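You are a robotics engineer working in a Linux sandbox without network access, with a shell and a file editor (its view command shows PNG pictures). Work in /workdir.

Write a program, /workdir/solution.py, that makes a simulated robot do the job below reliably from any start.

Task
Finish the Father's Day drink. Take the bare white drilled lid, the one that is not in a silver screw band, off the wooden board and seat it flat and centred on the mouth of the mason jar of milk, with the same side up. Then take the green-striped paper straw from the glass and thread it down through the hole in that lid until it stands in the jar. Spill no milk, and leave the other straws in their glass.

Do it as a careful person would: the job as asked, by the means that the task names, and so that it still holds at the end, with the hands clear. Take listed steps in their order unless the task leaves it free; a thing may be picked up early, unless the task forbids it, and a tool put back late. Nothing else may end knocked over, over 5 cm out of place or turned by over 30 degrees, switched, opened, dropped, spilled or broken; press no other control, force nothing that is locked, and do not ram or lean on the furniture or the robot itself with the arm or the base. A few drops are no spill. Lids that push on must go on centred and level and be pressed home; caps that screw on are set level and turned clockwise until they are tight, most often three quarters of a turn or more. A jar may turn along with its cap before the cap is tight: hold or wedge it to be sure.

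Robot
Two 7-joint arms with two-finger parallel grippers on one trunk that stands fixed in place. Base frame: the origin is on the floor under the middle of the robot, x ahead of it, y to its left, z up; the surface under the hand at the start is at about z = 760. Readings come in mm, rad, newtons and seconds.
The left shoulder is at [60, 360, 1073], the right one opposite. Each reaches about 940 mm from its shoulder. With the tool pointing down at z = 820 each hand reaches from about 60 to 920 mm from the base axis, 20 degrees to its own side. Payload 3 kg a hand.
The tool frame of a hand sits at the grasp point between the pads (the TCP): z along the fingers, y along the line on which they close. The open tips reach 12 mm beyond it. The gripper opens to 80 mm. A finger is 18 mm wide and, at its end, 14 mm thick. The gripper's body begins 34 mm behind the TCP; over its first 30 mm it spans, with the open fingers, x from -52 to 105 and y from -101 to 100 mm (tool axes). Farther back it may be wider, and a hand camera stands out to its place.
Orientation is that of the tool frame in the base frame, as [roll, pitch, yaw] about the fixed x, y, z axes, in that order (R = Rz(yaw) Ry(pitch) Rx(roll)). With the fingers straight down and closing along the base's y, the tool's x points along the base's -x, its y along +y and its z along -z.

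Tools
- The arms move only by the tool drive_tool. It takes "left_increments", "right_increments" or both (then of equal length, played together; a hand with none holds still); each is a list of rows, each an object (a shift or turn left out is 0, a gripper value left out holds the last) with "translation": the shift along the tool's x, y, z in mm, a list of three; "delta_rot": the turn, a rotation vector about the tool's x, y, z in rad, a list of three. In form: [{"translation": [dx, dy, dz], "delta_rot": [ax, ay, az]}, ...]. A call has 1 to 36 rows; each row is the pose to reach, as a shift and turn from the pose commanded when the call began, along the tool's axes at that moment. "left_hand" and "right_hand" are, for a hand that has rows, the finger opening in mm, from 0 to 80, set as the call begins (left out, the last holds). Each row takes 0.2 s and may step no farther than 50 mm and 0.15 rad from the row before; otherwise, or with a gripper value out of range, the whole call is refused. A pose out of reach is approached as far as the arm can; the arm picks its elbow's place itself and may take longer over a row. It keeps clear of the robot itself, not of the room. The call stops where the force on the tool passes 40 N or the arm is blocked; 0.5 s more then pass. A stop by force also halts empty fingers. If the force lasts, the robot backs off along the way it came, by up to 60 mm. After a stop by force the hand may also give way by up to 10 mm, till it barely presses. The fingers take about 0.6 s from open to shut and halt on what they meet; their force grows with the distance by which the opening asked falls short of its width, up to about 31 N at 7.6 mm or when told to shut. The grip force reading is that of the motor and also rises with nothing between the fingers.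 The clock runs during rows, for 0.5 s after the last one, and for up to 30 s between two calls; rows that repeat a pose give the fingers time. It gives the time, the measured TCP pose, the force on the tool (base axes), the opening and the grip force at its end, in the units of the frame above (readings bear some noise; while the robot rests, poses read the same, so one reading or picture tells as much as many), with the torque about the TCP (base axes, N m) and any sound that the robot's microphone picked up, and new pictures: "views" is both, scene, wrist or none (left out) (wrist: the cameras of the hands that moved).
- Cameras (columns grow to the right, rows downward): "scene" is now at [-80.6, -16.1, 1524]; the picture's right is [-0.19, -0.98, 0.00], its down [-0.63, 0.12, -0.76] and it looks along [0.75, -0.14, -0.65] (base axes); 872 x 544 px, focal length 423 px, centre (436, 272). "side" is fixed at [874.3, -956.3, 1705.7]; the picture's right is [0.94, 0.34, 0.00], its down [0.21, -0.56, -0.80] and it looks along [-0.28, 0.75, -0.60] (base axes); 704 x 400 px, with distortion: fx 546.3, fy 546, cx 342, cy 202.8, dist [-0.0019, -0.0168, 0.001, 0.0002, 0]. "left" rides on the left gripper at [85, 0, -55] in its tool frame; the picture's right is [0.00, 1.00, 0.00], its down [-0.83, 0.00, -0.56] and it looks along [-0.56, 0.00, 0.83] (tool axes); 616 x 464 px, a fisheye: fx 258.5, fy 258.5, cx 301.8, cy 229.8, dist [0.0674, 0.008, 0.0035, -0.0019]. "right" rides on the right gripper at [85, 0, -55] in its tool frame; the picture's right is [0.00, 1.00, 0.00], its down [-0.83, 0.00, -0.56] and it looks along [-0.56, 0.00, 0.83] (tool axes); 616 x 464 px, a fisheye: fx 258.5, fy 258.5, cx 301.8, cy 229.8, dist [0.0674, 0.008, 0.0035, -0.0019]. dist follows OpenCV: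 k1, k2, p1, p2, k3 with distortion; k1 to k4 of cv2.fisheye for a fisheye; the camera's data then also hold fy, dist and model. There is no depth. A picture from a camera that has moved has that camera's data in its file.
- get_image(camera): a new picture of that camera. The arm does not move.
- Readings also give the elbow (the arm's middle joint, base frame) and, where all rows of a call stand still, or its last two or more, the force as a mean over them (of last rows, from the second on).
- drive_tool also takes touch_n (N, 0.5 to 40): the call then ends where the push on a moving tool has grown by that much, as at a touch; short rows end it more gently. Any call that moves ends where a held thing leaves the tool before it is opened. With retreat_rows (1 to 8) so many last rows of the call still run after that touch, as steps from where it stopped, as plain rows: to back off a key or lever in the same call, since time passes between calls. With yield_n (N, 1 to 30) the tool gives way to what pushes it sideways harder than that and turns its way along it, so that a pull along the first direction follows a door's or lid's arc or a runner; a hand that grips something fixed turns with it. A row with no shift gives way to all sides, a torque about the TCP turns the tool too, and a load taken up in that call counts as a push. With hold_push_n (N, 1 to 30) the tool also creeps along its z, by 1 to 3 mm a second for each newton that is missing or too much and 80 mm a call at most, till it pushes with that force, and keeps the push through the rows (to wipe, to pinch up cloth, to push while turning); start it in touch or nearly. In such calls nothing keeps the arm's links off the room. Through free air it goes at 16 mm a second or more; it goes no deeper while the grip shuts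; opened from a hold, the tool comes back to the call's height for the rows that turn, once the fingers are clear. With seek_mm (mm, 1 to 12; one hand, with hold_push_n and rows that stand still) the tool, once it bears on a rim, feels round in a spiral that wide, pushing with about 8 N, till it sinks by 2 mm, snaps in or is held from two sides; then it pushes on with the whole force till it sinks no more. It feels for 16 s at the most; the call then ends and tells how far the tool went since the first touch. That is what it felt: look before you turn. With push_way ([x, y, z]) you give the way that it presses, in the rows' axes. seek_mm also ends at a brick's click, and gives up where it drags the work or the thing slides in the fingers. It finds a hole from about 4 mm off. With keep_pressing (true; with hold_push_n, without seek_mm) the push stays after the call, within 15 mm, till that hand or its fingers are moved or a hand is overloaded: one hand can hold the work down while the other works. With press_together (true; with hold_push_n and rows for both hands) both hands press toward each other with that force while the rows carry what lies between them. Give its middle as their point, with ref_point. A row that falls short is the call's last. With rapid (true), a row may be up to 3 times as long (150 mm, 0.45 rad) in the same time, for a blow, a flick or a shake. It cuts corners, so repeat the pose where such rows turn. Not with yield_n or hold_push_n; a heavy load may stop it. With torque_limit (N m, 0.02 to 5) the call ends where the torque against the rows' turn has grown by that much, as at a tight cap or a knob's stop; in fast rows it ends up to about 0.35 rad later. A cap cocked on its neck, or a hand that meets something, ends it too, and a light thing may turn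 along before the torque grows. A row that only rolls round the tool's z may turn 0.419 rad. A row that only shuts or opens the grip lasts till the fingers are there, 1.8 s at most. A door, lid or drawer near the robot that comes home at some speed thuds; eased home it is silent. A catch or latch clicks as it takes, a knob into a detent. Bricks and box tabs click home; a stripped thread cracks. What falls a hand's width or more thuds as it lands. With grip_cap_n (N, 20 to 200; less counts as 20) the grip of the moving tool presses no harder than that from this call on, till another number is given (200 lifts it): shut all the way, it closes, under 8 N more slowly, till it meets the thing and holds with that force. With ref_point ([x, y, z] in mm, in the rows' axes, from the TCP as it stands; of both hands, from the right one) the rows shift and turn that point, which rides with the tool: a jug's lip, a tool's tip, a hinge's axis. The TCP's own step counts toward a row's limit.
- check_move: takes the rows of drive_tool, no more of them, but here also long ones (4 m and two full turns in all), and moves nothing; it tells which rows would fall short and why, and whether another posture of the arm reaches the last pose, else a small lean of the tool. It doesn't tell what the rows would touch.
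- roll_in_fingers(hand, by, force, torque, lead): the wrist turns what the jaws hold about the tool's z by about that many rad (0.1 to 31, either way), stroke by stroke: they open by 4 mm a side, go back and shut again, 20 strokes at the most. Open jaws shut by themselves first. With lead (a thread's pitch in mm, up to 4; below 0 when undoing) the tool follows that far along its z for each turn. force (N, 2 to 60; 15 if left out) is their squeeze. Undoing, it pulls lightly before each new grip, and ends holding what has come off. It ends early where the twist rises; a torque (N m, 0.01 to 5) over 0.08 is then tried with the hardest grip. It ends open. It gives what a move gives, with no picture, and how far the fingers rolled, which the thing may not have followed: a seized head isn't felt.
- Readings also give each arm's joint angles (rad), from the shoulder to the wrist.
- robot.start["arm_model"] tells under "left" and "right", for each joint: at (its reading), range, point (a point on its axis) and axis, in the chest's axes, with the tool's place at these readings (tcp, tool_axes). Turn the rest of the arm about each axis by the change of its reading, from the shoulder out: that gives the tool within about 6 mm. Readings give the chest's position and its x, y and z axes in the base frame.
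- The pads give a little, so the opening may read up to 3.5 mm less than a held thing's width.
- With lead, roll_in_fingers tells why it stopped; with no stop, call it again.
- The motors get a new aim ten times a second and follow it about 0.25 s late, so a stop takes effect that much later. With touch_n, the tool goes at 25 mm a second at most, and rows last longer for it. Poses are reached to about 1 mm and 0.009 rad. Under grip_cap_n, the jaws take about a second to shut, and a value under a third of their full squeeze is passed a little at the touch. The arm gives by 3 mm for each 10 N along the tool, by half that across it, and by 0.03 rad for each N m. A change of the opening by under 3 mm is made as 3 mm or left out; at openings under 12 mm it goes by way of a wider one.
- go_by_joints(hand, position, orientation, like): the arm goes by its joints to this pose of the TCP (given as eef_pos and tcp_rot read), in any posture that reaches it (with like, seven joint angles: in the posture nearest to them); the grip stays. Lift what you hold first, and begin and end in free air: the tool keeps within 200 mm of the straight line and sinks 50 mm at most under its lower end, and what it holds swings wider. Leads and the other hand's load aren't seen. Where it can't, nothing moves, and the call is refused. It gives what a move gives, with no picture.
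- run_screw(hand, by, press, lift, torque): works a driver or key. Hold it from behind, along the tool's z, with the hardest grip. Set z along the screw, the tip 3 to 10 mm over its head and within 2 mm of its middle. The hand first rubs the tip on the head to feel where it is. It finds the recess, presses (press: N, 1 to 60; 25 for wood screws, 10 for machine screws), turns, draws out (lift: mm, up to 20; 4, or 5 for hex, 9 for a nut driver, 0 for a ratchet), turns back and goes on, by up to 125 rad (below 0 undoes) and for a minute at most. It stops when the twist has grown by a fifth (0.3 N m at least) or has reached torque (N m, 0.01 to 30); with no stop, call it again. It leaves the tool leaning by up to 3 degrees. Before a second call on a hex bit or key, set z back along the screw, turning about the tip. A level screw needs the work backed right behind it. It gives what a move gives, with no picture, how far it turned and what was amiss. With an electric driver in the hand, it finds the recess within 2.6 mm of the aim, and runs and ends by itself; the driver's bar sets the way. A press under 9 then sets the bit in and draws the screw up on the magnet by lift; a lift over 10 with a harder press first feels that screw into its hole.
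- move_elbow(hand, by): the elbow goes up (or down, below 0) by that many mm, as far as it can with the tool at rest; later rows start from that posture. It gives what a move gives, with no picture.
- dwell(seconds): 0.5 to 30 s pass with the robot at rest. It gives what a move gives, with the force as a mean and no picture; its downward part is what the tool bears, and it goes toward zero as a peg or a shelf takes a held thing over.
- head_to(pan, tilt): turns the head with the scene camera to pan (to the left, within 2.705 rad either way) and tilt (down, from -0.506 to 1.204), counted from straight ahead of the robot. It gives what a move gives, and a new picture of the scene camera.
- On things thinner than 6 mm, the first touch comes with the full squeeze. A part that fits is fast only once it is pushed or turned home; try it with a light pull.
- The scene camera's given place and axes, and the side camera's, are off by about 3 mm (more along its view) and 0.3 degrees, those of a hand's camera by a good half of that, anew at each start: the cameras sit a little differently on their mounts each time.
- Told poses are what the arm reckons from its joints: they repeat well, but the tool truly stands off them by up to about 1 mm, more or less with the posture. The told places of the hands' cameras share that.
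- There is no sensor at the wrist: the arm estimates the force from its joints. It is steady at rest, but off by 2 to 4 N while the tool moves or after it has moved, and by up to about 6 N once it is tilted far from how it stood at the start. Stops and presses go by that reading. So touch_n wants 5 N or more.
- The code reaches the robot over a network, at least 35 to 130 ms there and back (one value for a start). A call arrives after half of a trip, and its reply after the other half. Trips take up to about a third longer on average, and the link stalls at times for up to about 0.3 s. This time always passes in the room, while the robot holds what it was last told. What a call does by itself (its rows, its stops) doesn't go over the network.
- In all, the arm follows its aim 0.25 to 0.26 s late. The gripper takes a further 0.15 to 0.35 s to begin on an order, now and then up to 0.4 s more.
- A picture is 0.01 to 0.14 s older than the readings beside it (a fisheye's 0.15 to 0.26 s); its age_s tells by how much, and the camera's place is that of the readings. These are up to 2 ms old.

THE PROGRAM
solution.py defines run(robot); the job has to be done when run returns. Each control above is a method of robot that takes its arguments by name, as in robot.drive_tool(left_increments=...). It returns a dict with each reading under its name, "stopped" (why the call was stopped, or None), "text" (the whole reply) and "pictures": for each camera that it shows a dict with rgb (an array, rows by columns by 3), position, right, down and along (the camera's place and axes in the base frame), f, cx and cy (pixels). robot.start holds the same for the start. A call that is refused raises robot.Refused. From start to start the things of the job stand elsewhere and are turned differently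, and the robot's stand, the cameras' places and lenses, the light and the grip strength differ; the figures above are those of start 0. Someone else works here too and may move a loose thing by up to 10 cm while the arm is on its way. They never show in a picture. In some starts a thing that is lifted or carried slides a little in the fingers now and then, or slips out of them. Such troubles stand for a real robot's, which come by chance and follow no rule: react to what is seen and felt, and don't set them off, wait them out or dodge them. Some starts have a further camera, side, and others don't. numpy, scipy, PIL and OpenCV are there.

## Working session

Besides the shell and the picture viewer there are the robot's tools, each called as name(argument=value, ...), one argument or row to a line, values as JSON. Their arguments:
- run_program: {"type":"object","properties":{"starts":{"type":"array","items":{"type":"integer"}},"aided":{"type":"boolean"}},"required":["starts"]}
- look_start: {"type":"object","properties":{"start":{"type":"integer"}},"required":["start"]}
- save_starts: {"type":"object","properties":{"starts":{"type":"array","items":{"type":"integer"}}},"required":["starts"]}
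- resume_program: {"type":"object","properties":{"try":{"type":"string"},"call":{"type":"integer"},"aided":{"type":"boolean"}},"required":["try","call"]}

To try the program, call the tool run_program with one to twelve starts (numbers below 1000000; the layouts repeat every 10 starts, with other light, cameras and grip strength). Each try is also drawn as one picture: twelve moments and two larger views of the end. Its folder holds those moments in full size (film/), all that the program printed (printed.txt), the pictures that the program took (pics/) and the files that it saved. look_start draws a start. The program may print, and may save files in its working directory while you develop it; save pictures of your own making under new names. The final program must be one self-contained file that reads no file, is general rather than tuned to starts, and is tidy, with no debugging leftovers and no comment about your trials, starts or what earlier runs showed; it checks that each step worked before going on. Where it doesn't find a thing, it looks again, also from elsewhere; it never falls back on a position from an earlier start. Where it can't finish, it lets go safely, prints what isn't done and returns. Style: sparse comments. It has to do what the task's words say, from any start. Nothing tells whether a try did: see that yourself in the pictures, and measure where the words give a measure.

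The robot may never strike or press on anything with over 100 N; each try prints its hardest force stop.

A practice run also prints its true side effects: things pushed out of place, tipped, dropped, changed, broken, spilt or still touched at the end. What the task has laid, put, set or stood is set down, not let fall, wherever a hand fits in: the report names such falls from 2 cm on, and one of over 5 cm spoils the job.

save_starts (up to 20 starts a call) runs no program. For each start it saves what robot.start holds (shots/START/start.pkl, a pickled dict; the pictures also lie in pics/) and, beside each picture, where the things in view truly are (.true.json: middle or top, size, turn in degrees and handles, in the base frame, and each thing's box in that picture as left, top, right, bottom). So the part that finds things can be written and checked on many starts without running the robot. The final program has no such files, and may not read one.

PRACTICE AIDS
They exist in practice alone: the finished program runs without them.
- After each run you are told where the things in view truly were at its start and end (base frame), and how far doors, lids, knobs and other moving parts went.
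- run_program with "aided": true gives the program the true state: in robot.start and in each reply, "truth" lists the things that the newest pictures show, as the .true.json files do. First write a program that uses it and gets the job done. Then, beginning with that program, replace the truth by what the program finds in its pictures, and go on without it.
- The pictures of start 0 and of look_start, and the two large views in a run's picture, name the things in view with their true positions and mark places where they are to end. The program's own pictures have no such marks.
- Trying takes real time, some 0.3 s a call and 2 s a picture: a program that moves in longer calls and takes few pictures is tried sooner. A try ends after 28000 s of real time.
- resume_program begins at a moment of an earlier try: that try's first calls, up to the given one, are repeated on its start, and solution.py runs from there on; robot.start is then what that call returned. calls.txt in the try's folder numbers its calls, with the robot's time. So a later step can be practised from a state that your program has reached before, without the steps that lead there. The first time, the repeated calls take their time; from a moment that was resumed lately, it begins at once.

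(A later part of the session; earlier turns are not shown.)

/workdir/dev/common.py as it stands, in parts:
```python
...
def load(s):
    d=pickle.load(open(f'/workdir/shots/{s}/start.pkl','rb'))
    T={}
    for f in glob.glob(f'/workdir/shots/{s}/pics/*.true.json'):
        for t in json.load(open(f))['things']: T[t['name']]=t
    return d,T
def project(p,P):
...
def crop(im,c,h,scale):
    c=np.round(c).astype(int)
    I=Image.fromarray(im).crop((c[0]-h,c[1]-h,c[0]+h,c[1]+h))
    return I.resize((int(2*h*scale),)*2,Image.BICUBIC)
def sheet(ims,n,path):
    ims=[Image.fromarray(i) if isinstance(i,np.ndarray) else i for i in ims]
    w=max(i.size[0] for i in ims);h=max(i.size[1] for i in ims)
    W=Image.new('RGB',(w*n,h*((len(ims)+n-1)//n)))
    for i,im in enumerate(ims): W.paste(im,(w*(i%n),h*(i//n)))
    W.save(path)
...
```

View /tmp/a.png

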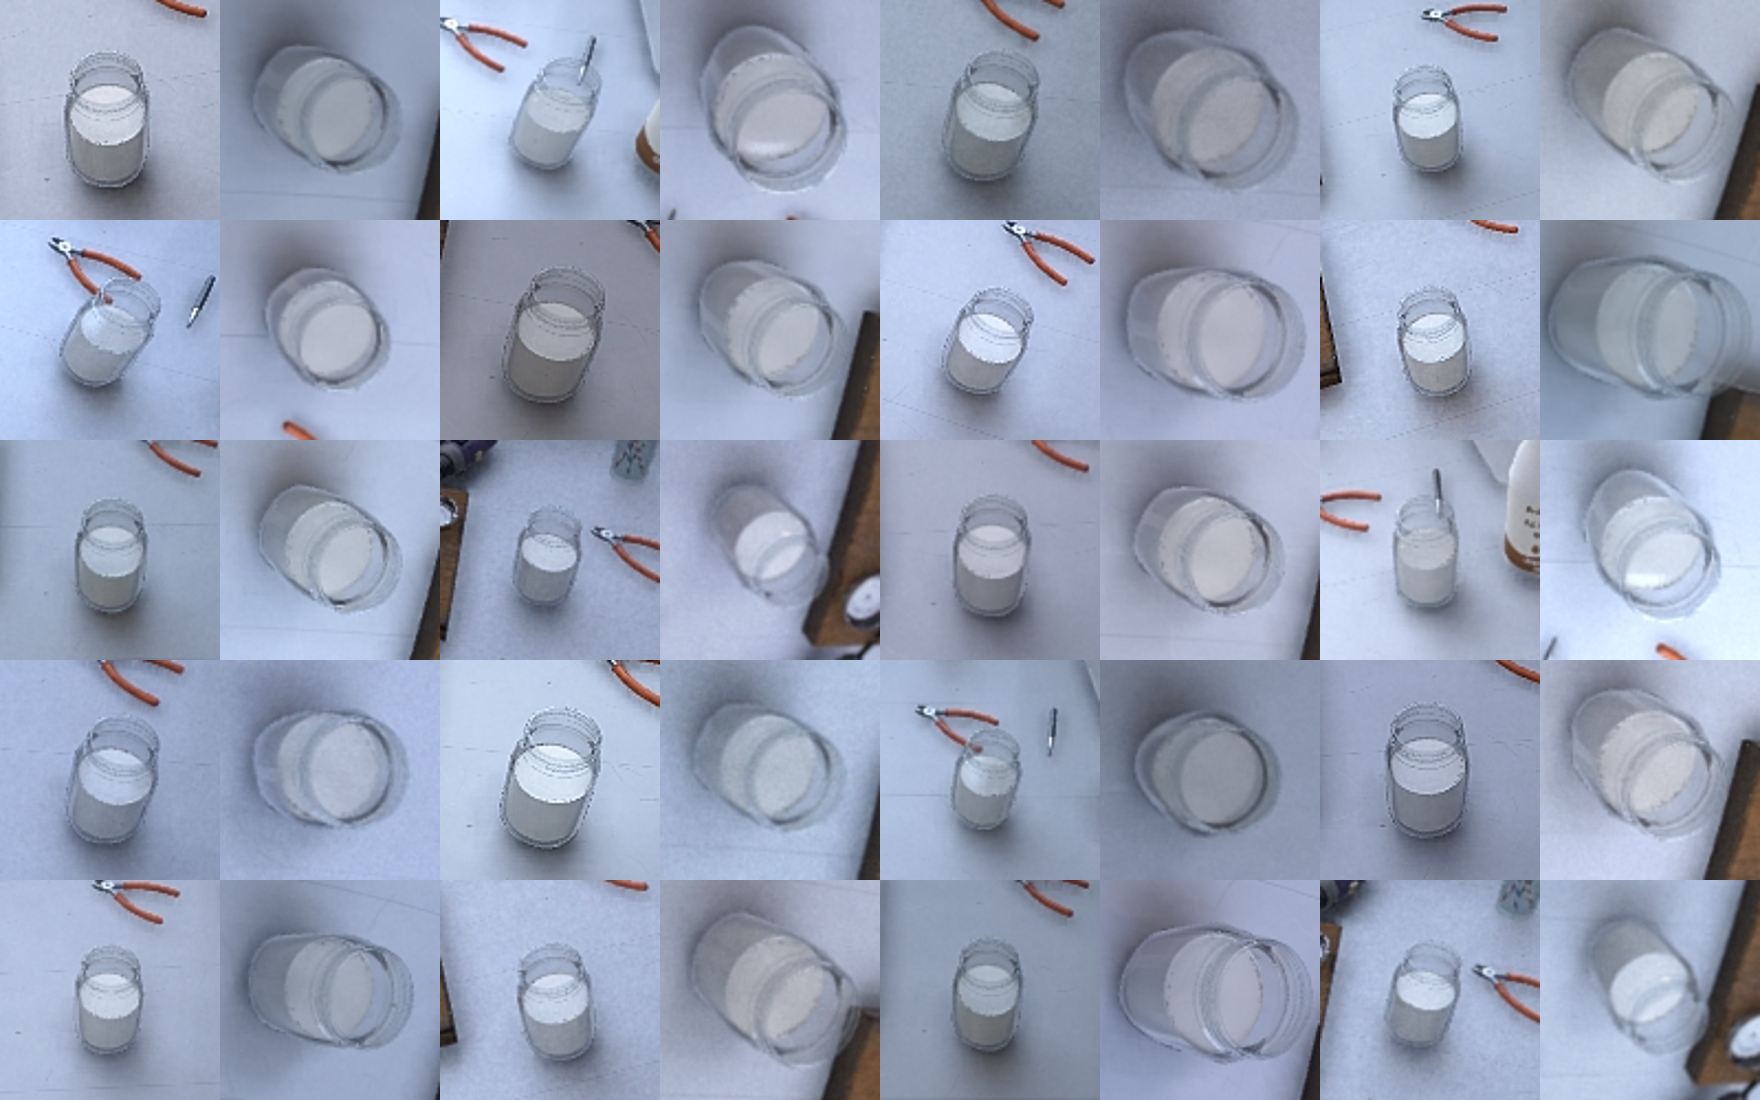

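View /tmp/b.png

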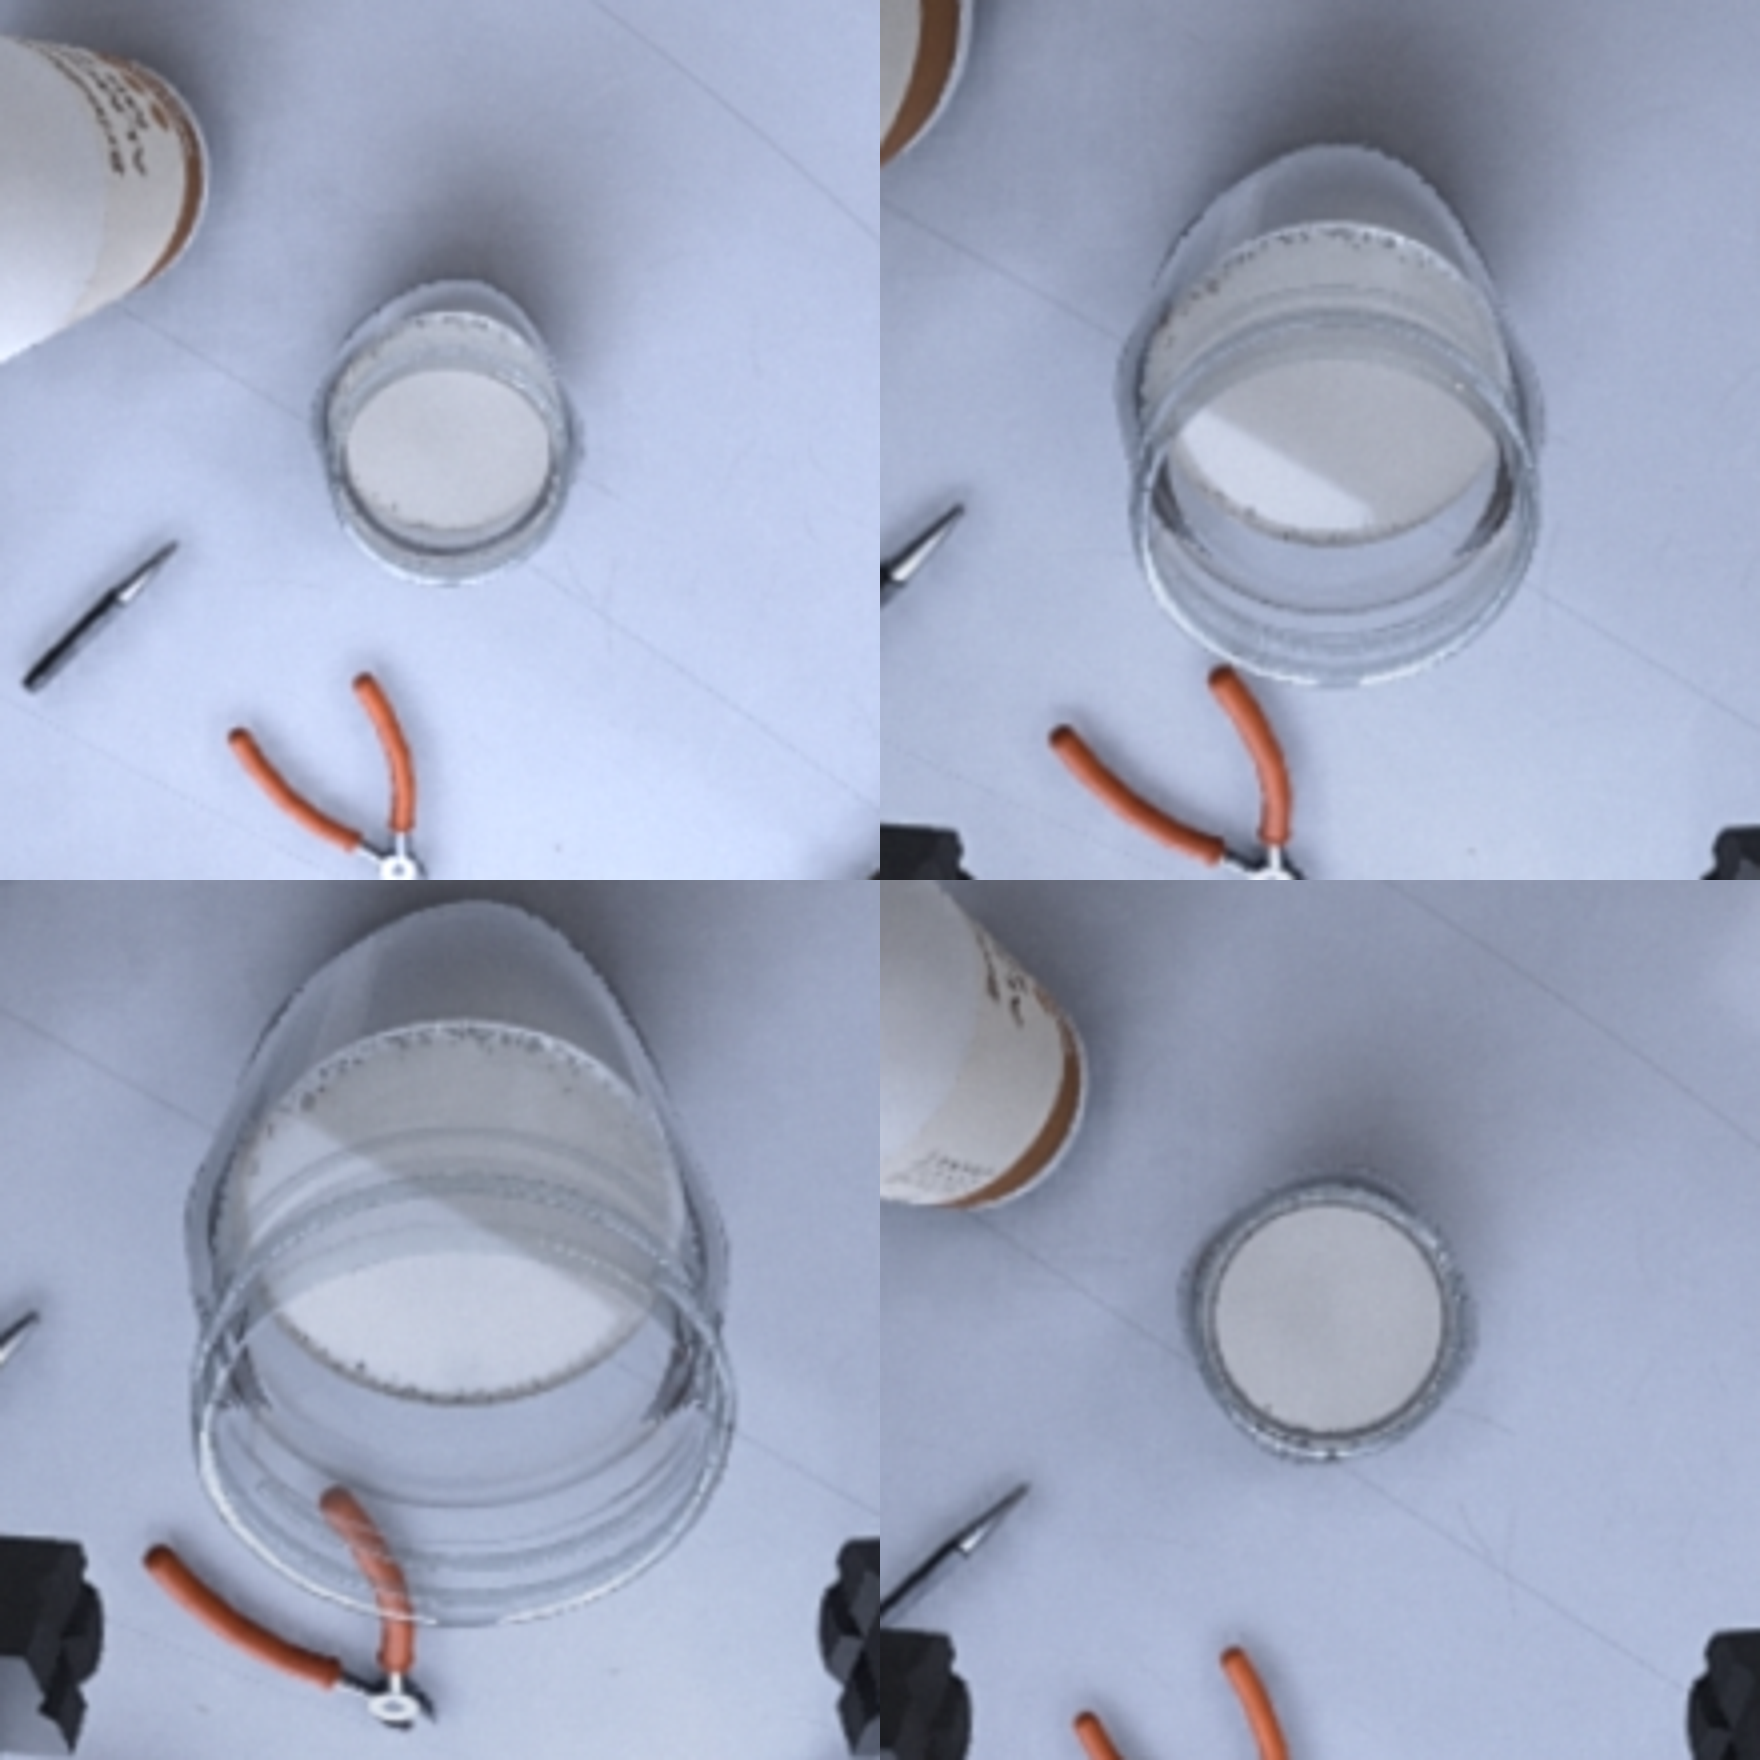

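```bash
cd /workdir && python3 -c "
import sys; sys.path.insert(0,'dev')
from common import *
d,T=load(0)
for j in d['arm_model']['left']['joints'] if 'joints' in d['arm_model']['left'] else d['arm_model']['left'].items(): print(j)
print({k:v for k,v in d['pictures']['right'].items() if k!='rgb'})
ims=[]
for s in range(20):
    d,T=load(s)
    ts=[t for f in glob.glob(f'shots/{s}/pics/*scene.true.json') for t in json.load(open(f))['things'] if t['name']=='drilled jar lid']
    j=np.array(ts[0].get('middle',ts[0].get('centre')),float)+[302,-396,85]
    for c in ('scene','right'):
        p=d['pictures'][c]
        ims.append(crop(p['rgb'],project(p,j),50,2.2))
sheet(ims,8,'/tmp/a.png')
"
```

```text
('at', [0.24557, -0.26546, 0.16493, 2.03209, 0.04398, 1.37235, 0.39567])
('range', [[-2.86234, 2.86234], [-1.72788, 1.72788], [-2.86234, 2.86234], [0.10472, 3.03687], [-2.86234, 2.86234], [-0.57596, 3.12414], [-3.64774, 2.07694]])
('point', [[60.0, 360.0, 0.0], [60.0, 360.0, 0.0], [-20.4, 380.2, 304.9], [52.4, 347.9, 326.3], [413.3, 193.1, 331.1], [413.3, 193.1, 331.1], [494.5, 159.1, 224.1]])
('axis', [[0.0, 0.0, -1.0], [0.243, 0.97, 0.0], [0.2545, -0.0638, -0.965], [0.3935, 0.9183, 0.0431], [-0.9043, 0.3782, 0.1978], [0.3858, 0.9226, 0.0], [0.0005, -0.0002, 1.0]])
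('slides', [False, False, False, False, False, False, False])
('tcp', [494.4, 159.1, 124.1])
('tool_axes', [[-1.0, 0.0004, 0.0005], [0.0004, 1.0, 0.0002], [-0.0005, 0.0002, -1.0]])
{'position': array([ 398.4, -257.4, 1222.5]), 'right': array([ 9.e-04,  1.e+00, -0.e+00]), 'down': array([ 8.270e-01, -8.000e-04,  5.622e-01]), 'along': array([ 5.622e-01, -5.000e-04, -8.271e-01]), 'f': 258.5, 'cx': 301.8, 'cy': 229.8, 'fy': 258.5, 'dist': array([ 0.0674,  0.008 ,  0.0035, -0.0019]), 'model': 'fisheye', 'age_s': 0.217}
```

View /tmp/a.png

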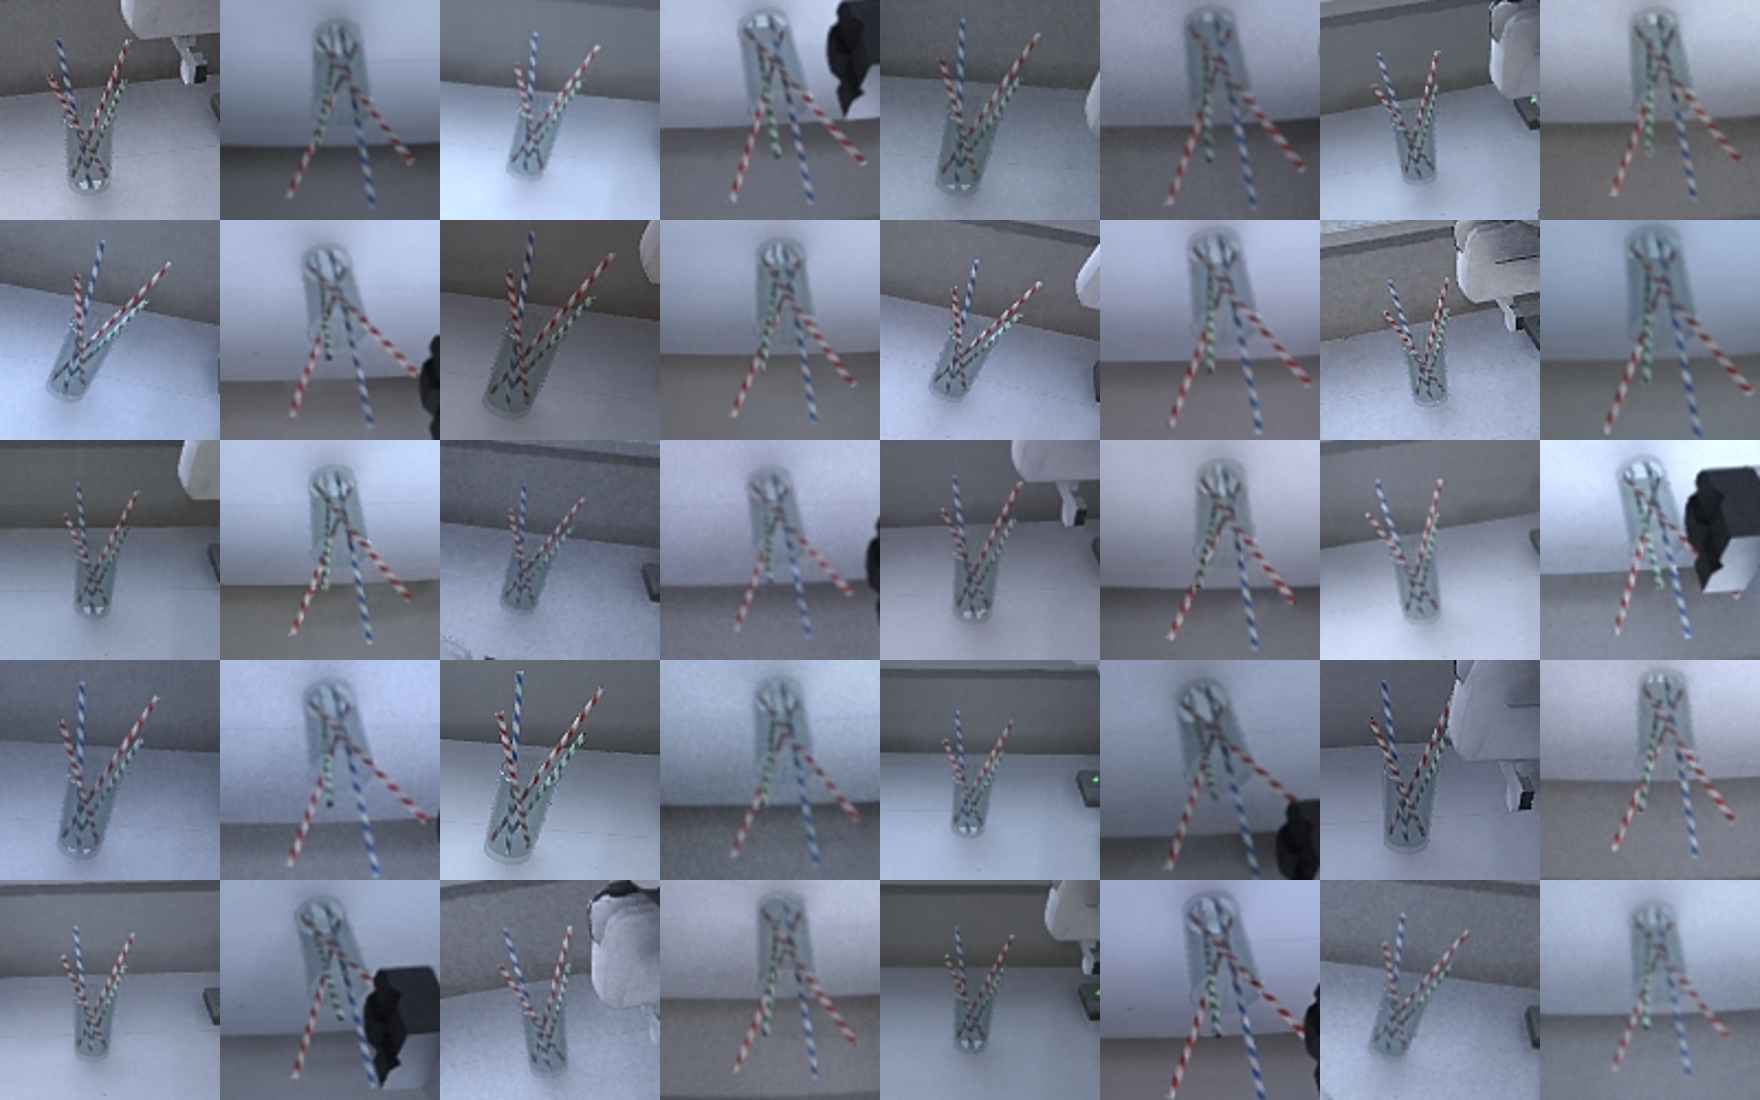

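```bash
cd /workdir && cat > dev/lib1.py <<'EOF'
import numpy as np, cv2
from scipy.spatial.transform import Rotation as Rot

UP = np.array([0.0, 0.0, 1.0])
CAMERA = np.array([85.0, 0.0, -55.0])
def unit(v):
    v = np.asarray(v, float); return v / np.linalg.norm(v)
def turn(axis, a):
    return Rot.from_euler(axis, a).as_matrix()
def down(yaw=0.0, lean=0.0):
    return turn('z', yaw) @ turn('y', -lean) @ np.diag([-1.0, 1.0, -1.0])

class Hand:
    def __init__(self, robot, side, st):
        self.robot, self.side, self.st = robot, side, st
        self.shoulder = np.array([60.0, 360.0 if side == 'left' else -360.0, 1073.0])
        self.read(robot.start)
        self.aim = self.pos, self.rot
    def read(self, reply):
        self.st.update(reply)
        self.pos = np.array(reply[self.side + '_eef_pos'], float)
        self.rot = Rot.from_euler('xyz', reply[self.side + '_tcp_rot']).as_matrix()
        self.opening = reply[self.side + '_opening']
        self.squeeze = reply[self.side + '_grip_force']
        self.force = np.array(reply[self.side + '_ft_force'])
    def bearing(self, p):
        return np.arctan2(p[1] - self.shoulder[1], p[0] - self.shoulder[0])
    def drive(self, rows, opening=None, **kw):
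        kw[self.side + '_increments'] = rows
        if opening is not None: kw[self.side + '_hand'] = float(opening)
        reply = self.robot.drive_tool(**kw)
        self.read(reply)
        return reply['stopped']
    def move(self, pos, rot=None, opening=None, step=35.0, **kw):
        pos = np.asarray(pos, float)
        rot = self.aim[1] if rot is None else rot
        p0, r0 = self.aim
        d, w = r0.T @ (pos - p0), Rot.from_matrix(r0.T @ rot).as_rotvec()
        n = int(np.clip(np.ceil(max(np.linalg.norm(d) / step, np.linalg.norm(w) / 0.12)), 1, 35))
        parts = np.minimum(np.arange(1, n + 2) / n, 1)
        stopped = self.drive([{'translation': (d * k).tolist(), 'delta_rot': (w * k).tolist()} for k in parts], opening, **kw)
        e, a = np.linalg.norm(self.pos - pos), Rot.from_matrix(self.rot.T @ rot).magnitude()
        there = not stopped and e < 2 and a < 0.02
        self.aim = (pos, rot) if there else (self.pos, self.rot)
        if not there: print('  off', self.side, np.round(pos), 'by %.1f %.3f' % (e, a), self.force, (stopped or '')[:90])
        return there
    def grip(self, opening, rows=2):
        return self.drive([{}] * rows, opening)
    def look(self, tag=''):
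        reply = self.robot.get_image(camera=self.side)
        self.read(reply)
        log_picture(self, tag, reply)
        return reply['pictures'][self.side]

import pickle
LOG = []
def log_picture(hand, tag, reply):
    LOG.append(dict(tag=tag, side=hand.side, pic=reply['pictures'][hand.side], truth=reply.get('truth'),
                    st={k: v for k, v in reply.items() if k not in ('pictures', 'truth', 'text', 'arm_model')}))
def save_log():
    pickle.dump(LOG, open('log.pkl', 'wb'))
SEEN = {}
def truth(st, name):
    T = [t for t in st.get('truth', []) if t['name'] == name]
    if T: SEEN[name] = T[0]
    return SEEN[name]
def tr(st, name):
    t = truth(st, name); return t['centre'], t['yaw'], t['tilt']
EOF
cat > dev/e11.py <<'EOF'
def run(robot):
    try: job(robot)
    finally: save_log()
def job(robot):
    st = {}
    L, R = Hand(robot, 'left', st), Hand(robot, 'right', st)
    LID, JAR, STRAW = 'drilled jar lid', 'mason jar', 'paper straw'
    c = lambda n: np.array(truth(st, n)['centre'], float)
    lid, jar = c(LID), c(JAR)
    green = [t for t in st['truth'] if t['name'] == STRAW]
    print('start', lid, jar, [t['centre'] for t in green])
    straw0 = lid + [302, -396, 63]
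    park = {L: [430, 380, 1120], R: [430, -450, 1150]}
    def pick(H):
        lid = c(LID); Q = down(H.bearing(lid))
        H.move(lid + [0, 0, 130], Q, 80); H.look('lid130'); print('lid', lid, c(LID)); lid = c(LID)
        H.move(lid + [0, 0, 45], Q); H.look('lid45'); lid = c(LID)
        H.move(lid + [0, 0, 17], Q)
        H.move(lid + [0, 0, 5], Q, step=1, touch_n=5)
        z = H.pos[2] + 0.3
        H.move([lid[0], lid[1], z], Q); H.look('lidgrasp')
        H.grip(65.5, 4)
        H.move([lid[0], lid[1], z + 25], step=10); H.look('lidheld')
        print('held', H.opening, H.squeeze, tr(st, LID), z)
        return z
    R.move(park[R], down())
    z = pick(L); H = L
    jar = c(JAR)
    if np.hypot(*(jar - L.shoulder)[:2]) > 780:
        spot = lid + [-30, -65, 0]
        L.move([spot[0], spot[1], z + 25], step=15); L.move([spot[0], spot[1], z + 0.5], step=8); L.grip(80, 3)
        L.move([spot[0], spot[1], 950]); L.move(park[L], down()); H = R
        R.move([spot[0] - 50, spot[1] - 50, 1050], down(R.bearing(spot)))
        z = pick(R)
    yaw = H.bearing(jar) - 1.5
    Q = down(yaw)
    H.move([H.pos[0], H.pos[1], 1030], step=25)
    if H is R: Q = down(-1.4)
    H.move([jar[0], jar[1], 1030] - 85 * Q[:, 0], Q, step=25); H.look('jartop'); print('jar', jar, c(JAR), tr(st, LID)); jar = c(JAR)
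    H.move([jar[0], jar[1], 1000], step=20); H.look('jar100'); jar = c(JAR)
    H.move([jar[0], jar[1], 940], step=20); H.look('jar45'); jar = c(JAR)
    print('held', H.opening, H.squeeze, tr(st, LID))
    if H.opening < 60 or H.squeeze < 5: print('LOST LID'); return
    H.move([jar[0], jar[1], z + 92], step=15)
    H.move([jar[0], jar[1], z + 82], step=1, touch_n=5); print('touch', H.pos[2] - z, H.force, tr(st, LID))
    H.grip(80, 3)
    H.move([jar[0], jar[1], 935], step=15); H.look('seated45'); print('seated', tr(st, LID), tr(st, JAR))
    H.move([jar[0], jar[1], 1030], step=25)
    H.move([jar[0], jar[1], 1030] - 85 * Q[:, 0], step=25); H.look('seatedtop')
    if H is L: L.move(park[L], down())
    for y, yaw in ((-60, 0.0), (-340, 0.3)):
        R.move([620, y, 1150], down(yaw, 0.2)); R.look('survey')
    S = [t for t in st['truth'] if t['name'] == STRAW]
    print('straws', straw0, [(t['centre'], t['yaw'], t['tilt']) for t in S])
    straw = np.array(S[0]['centre'], float)
    az = np.radians(-157.5)
    ax = np.array([np.sin(.445) * np.cos(az), np.sin(.445) * np.sin(az), np.cos(.445)])
    top = straw + 98.5 * ax
    G = down(az + np.pi, 0.445) @ turn('z', -np.radians(22.5))
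    for roll in (1.3, -0.7, 0):
        R.move(top + 70 * ax, G @ turn('z', roll), 40); R.look('straw70')
    print('straw', tr(st, STRAW)); top = c(STRAW) + 98.5 * ax
    R.move(top + 20 * ax, G, 26, step=20); R.look('straw20')
    R.move(top - 16 * ax, step=6)
    for k in range(12):
        R.grip(12.5, 1); R.grip(5.8, 2); print('  grip', R.opening, R.squeeze)
        if R.squeeze > 0.9 and R.opening < 5.75: break
    R.look('strawgrip')
    R.move(top + 115 * ax, step=10); R.look('strawup'); print('lifted', R.opening, R.squeeze, tr(st, STRAW))
    jar = c(JAR)
    b = L.bearing(jar); V = down(b + np.pi / 2)
    R.move([R.pos[0], R.pos[1], 1120], step=20)
    R.move([jar[0], jar[1], 1120], V, step=20); R.look('r55'); print('over', R.opening, R.squeeze, tr(st, STRAW), tr(st, JAR))
    W = down(b, 0.9)
    eye = np.array([jar[0] - 200 * np.cos(b), jar[1] - 200 * np.sin(b), 884 + 85])
    wp = eye - W @ CAMERA
    L.move(wp - 100 * np.array([np.cos(b), np.sin(b), 0]), W); L.move(wp, W)
    L.look('l55')
    for h in (25, 6):
        R.move([jar[0], jar[1], 884 + 181 + h], step=10); R.look('r%d' % h); L.look('l%d' % h)
    print('hover', tr(st, STRAW), tr(st, LID))
    R.move([jar[0], jar[1], 884 + 181 - 12], step=2); R.look('rin'); L.look('lin')
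    print('in', R.opening, R.squeeze, R.force, tr(st, STRAW), tr(st, LID))
    L.move(wp - 100 * np.array([np.cos(b), np.sin(b), 0]), W)
    if c(STRAW)[2] > 884 + 98.5 - 7: print('MISSED'); return
    R.move([jar[0], jar[1], 768 + 181], step=6); R.look('rdeep'); L.look('ldeep')
    print('deep', R.opening, R.squeeze, R.force, tr(st, STRAW), tr(st, LID))
    R.grip(30, 3); R.move([jar[0], jar[1], 1050], step=15); R.look('rend'); L.look('lend')
    print('end', tr(st, STRAW), tr(st, LID), tr(st, JAR))
EOF
cat dev/lib1.py dev/e11.py > solution.py
```

```text
(no output)
```

run_program(
  starts=[20,21,22],
  aided=true,
)

```text
start 20: the program crashed; ended at 4 s after 3 calls; force stops 0; side effects: none; picture: runs/013_start20/film.png
truly, at the start (base frame, mm): drilled jar lid middle [550.0, 170.0, 795.0], turned -90.0 degrees; mason jar middle [461.0, -98.0, 821.0], turned -115.0 degrees; paper straw middle [852.0, -226.0, 858.0], turned -156.0 degrees; bottle cap middle [510.0, -430.0, 977.0], turned -105.0 degrees; original almond milk bottle middle [510.0, -430.0, 871.0], turned -105.0 degrees; screw band middle [653.0, 83.0, 801.0], turned -15.0 degrees; pilot-holed jar lid middle [653.0, 83.0, 796.0], turned -15.0 degrees; centre punch middle [666.0, -348.0, 765.0], turned -15.0 degrees; pine backing board middle [591.0, 240.0, 776.0], turned -90.0 degrees; clippers handle middle [663.0, -200.0, 765.0], turned to 20.0 degrees (shut 0.0, open 20.0); wire clippers middle [699.0, -211.0, 765.0], turned 70.0 degrees; drill chuck middle [753.0, 94.0, 796.0], turned to -0.0 degrees (shut 0.0, open 360.0); kitchen scale tare button middle [664.0, -570.0, 779.0], slid to -0.0 (shut 0.0, open 2.0)
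truly, at the end (base frame, mm): drilled jar lid middle [550.0, 170.0, 795.0], turned -90.0 degrees; mason jar middle [461.0, -98.0, 821.0], turned -115.0 degrees; paper straw middle [852.0, -226.0, 858.0], turned -156.0 degrees; pine backing board middle [591.0, 240.0, 776.0], turned -90.0 degrees; screw band middle [653.0, 83.0, 801.0], turned -15.0 degrees; pilot-holed jar lid middle [653.0, 83.0, 796.0], turned -15.0 degrees; bottle cap middle [510.0, -430.0, 977.0], turned -105.0 degrees; drill chuck middle [753.0, 94.0, 796.0], turned to -0.0 degrees (shut 0.0, open 360.0); original almond milk bottle middle [510.0, -430.0, 871.0], turned -105.0 degrees; drill trigger middle [842.0, 106.0, 795.0], slid to -0.0 (shut 0.0, open 7.0); drill speed switch middle [815.0, 31.0, 794.0], slid to 0.0 (shut 0.0, open 9.0); drill direction switch middle [849.0, 81.0, 798.0], slid to 4.0 (shut -4.0, open 4.0); cordless drill middle [868.0, 105.0, 794.0], turned 153.0 degrees; battery pack middle [916.0, 188.0, 794.0], turned 153.0 degrees; chalk marker middle [532.0, 531.0, 768.0], turned -86.0 degrees; marker cap middle [582.0, 535.0, 768.0], turned -86.0 degrees
truly, parts that move: clippers handle turns from 0 (shut) to 20 (open) degrees: 20 at the start, 20 to 20 on the way, 20 at the end; drill chuck turns from 0 (shut) to 360 (open) degrees: -0 at the start, -0 to -0 on the way, -0 at the end; kitchen scale tare button slides from 0 (shut) to 2 (open) mm: -0 at the start, -0 to -0 on the way, -0 at the end; drill trigger slides from 0 (shut) to 7 (open) mm: -0 at the start, -0 to -0 on the way, -0 at the end; drill speed switch slides from 0 (shut) to 9 (open) mm: 0 at the start, 0 to 0 on the way, 0 at the end; drill direction switch slides from -4 (shut) to 4 (open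) mm: 4 at the start, 4 to 4 on the way, 4 at the end
start [550. 170. 795.] [461. -98. 821.] [[852.0, -226.0, 858.0]]
Traceback (most recent call last):
  File "solution.py", line 70, in run
    try: job(robot)
         ~~~^^^^^^^
  File "solution.py", line 95, in job
    z = pick(L); H = L
  File "solution.py", line 84, in pick
    H.move(lid + [0, 0, 130], Q, 80); H.look('lid130'); print('lid', lid, c(LID)); lid = c(LID)
                                      ~~~~~~^^^^^^^^^^
  File "solution.py", line 51, in look
    self.read(reply)
    ~~~~~~~~~^^^^^^^
  File "solution.py", line 21, in read
    self.pos = np.array(reply[self.side + '_eef_pos'], float)
                        ~~~~~^^^^^^^^^^^^^^^^^^^^^^^^
KeyError: 'left_eef_pos'

start 21: the program crashed; ended at 4 s after 3 calls; force stops 0; side effects: none; picture: runs/013_start21/film.png
truly, at the start (base frame, mm): drilled jar lid middle [650.0, 220.0, 795.0], turned -90.0 degrees; mason jar middle [604.0, -231.0, 821.0], turned -24.0 degrees; paper straw middle [952.0, -176.0, 858.0], turned -156.0 degrees; bottle cap middle [610.0, -380.0, 977.0], turned -105.0 degrees; screw band middle [753.0, 133.0, 801.0], turned -15.0 degrees; pilot-holed jar lid middle [753.0, 133.0, 796.0], turned -15.0 degrees; pine backing board middle [691.0, 290.0, 776.0], turned -90.0 degrees; original almond milk bottle middle [610.0, -380.0, 871.0], turned -105.0 degrees; drill chuck middle [853.0, 144.0, 796.0], turned to -0.0 degrees (shut 0.0, open 360.0); drill speed switch middle [915.0, 81.0, 794.0], slid to 0.0 (shut 0.0, open 9.0)
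truly, at the end (base frame, mm): drilled jar lid middle [650.0, 220.0, 795.0], turned -90.0 degrees; mason jar middle [604.0, -231.0, 821.0], turned -24.0 degrees; paper straw middle [952.0, -176.0, 858.0], turned -156.0 degrees; pine backing board middle [691.0, 290.0, 776.0], turned -90.0 degrees; screw band middle [753.0, 133.0, 801.0], turned -15.0 degrees; pilot-holed jar lid middle [753.0, 133.0, 796.0], turned -15.0 degrees; drill chuck middle [853.0, 144.0, 796.0], turned to -0.0 degrees (shut 0.0, open 360.0); bottle cap middle [610.0, -380.0, 977.0], turned -105.0 degrees; drill trigger middle [942.0, 156.0, 795.0], slid to -0.0 (shut 0.0, open 7.0); drill speed switch middle [915.0, 81.0, 794.0], slid to 0.0 (shut 0.0, open 9.0); drill direction switch middle [949.0, 131.0, 798.0], slid to 4.0 (shut -4.0, open 4.0); cordless drill middle [968.0, 155.0, 794.0], turned 153.0 degrees; original almond milk bottle middle [610.0, -380.0, 871.0], turned -105.0 degrees; battery pack middle [1016.0, 238.0, 794.0], turned 153.0 degrees; chalk marker middle [632.0, 581.0, 768.0], turned -86.0 degrees; marker cap middle [682.0, 585.0, 768.0], turned -86.0 degrees
truly, parts that move: drill chuck turns from 0 (shut) to 360 (open) degrees: -0 at the start, -0 to -0 on the way, -0 at the end; drill speed switch slides from 0 (shut) to 9 (open) mm: 0 at the start, 0 to 0 on the way, 0 at the end; drill trigger slides from 0 (shut) to 7 (open) mm: -0 at the start, -0 to -0 on the way, -0 at the end; drill direction switch slides from -4 (shut) to 4 (open) mm: 4 at the start, 4 to 4 on the way, 4 at the end
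start [650. 220. 795.] [ 604. -231.  821.] [[952.0, -176.0, 858.0]]
Traceback (most recent call last):
  File "solution.py", line 70, in run
    try: job(robot)
         ~~~^^^^^^^
  File "solution.py", line 95, in job
    z = pick(L); H = L
  File "solution.py", line 84, in pick
    H.move(lid + [0, 0, 130], Q, 80); H.look('lid130'); print('lid', lid, c(LID)); lid = c(LID)
                                      ~~~~~~^^^^^^^^^^
  File "solution.py", line 51, in look
    self.read(reply)
    ~~~~~~~~~^^^^^^^
  File "solution.py", line 21, in read
    self.pos = np.array(reply[self.side + '_eef_pos'], float)
                        ~~~~~^^^^^^^^^^^^^^^^^^^^^^^^
KeyError: 'left_eef_pos'

start 22: the program crashed; ended at 5 s after 3 calls; force stops 0; side effects: none; picture: runs/013_start22/film.png
truly, at the start (base frame, mm): drilled jar lid middle [550.0, 220.0, 795.0], turned -90.0 degrees; mason jar middle [466.0, -124.0, 821.0], turned 103.0 degrees; paper straw middle [852.0, -176.0, 858.0], turned -156.0 degrees; bottle cap middle [510.0, -380.0, 977.0], turned -105.0 degrees; original almond milk bottle middle [510.0, -380.0, 871.0], turned -105.0 degrees; centre punch middle [666.0, -298.0, 765.0], turned -15.0 degrees; screw band middle [653.0, 133.0, 801.0], turned -15.0 degrees; clippers handle middle [663.0, -150.0, 765.0], turned to 20.0 degrees (shut 0.0, open 20.0); pilot-holed jar lid middle [653.0, 133.0, 796.0], turned -15.0 degrees; wire clippers middle [699.0, -161.0, 765.0], turned 70.0 degrees; drill chuck middle [753.0, 144.0, 796.0], turned to -0.0 degrees (shut 0.0, open 360.0); pine backing board middle [591.0, 290.0, 776.0], turned -90.0 degrees; kitchen scale tare button middle [664.0, -520.0, 779.0], slid to -0.0 (shut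 0.0, open 2.0); drill trigger middle [842.0, 156.0, 795.0], slid to -0.0 (shut 0.0, open 7.0); drill speed switch middle [815.0, 81.0, 794.0], slid to 0.0 (shut 0.0, open 9.0)
truly, at the end (base frame, mm): drilled jar lid middle [550.0, 220.0, 795.0], turned -90.0 degrees; mason jar middle [466.0, -124.0, 821.0], turned 103.0 degrees; paper straw middle [852.0, -176.0, 858.0], turned -156.0 degrees; pine backing board middle [591.0, 290.0, 776.0], turned -90.0 degrees; screw band middle [653.0, 133.0, 801.0], turned -15.0 degrees; pilot-holed jar lid middle [653.0, 133.0, 796.0], turned -15.0 degrees; bottle cap middle [510.0, -380.0, 977.0], turned -105.0 degrees; drill chuck middle [753.0, 144.0, 796.0], turned to -0.0 degrees (shut 0.0, open 360.0); original almond milk bottle middle [510.0, -380.0, 871.0], turned -105.0 degrees; drill trigger middle [842.0, 156.0, 795.0], slid to -0.0 (shut 0.0, open 7.0); drill speed switch middle [815.0, 81.0, 794.0], slid to 0.0 (shut 0.0, open 9.0); drill direction switch middle [849.0, 131.0, 798.0], slid to 4.0 (shut -4.0, open 4.0); cordless drill middle [868.0, 155.0, 794.0], turned 153.0 degrees; chalk marker middle [532.0, 581.0, 768.0], turned -86.0 degrees; battery pack middle [916.0, 238.0, 794.0], turned 153.0 degrees; marker cap middle [582.0, 585.0, 768.0], turned -86.0 degrees
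truly, parts that move: clippers handle turns from 0 (shut) to 20 (open) degrees: 20 at the start, 20 to 20 on the way, 20 at the end; drill chuck turns from 0 (shut) to 360 (open) degrees: -0 at the start, -0 to -0 on the way, -0 at the end; kitchen scale tare button slides from 0 (shut) to 2 (open) mm: -0 at the start, -0 to -0 on the way, -0 at the end; drill trigger slides from 0 (shut) to 7 (open) mm: -0 at the start, -0 to -0 on the way, -0 at the end; drill speed switch slides from 0 (shut) to 9 (open) mm: 0 at the start, 0 to 0 on the way, 0 at the end; drill direction switch slides from -4 (shut) to 4 (open) mm: 4 at the start, 4 to 4 on the way, 4 at the end
start [550. 220. 795.] [ 466. -124.  821.] [[852.0, -176.0, 858.0]]
Traceback (most recent call last):
  File "solution.py", line 70, in run
    try: job(robot)
         ~~~^^^^^^^
  File "solution.py", line 95, in job
    z = pick(L); H = L
  File "solution.py", line 84, in pick
    H.move(lid + [0, 0, 130], Q, 80); H.look('lid130'); print('lid', lid, c(LID)); lid = c(LID)
                                      ~~~~~~^^^^^^^^^^
  File "solution.py", line 51, in look
    self.read(reply)
    ~~~~~~~~~^^^^^^^
  File "solution.py", line 21, in read
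    self.pos = np.array(reply[self.side + '_eef_pos'], float)
                        ~~~~~^^^^^^^^^^^^^^^^^^^^^^^^
KeyError: 'left_eef_pos'
```

```bash
cd /workdir && python3 - <<'EOF'
s=open('dev/lib1.py').read()
s=s.replace("""        self.read(reply)
        log_picture(self, tag, reply)""","""        self.st.update(reply)
        log_picture(self, tag, self.st)""")
open('dev/lib1.py','w').write(s)
EOF
cat dev/lib1.py dev/e11.py > solution.py
```

```text
(no output)
```

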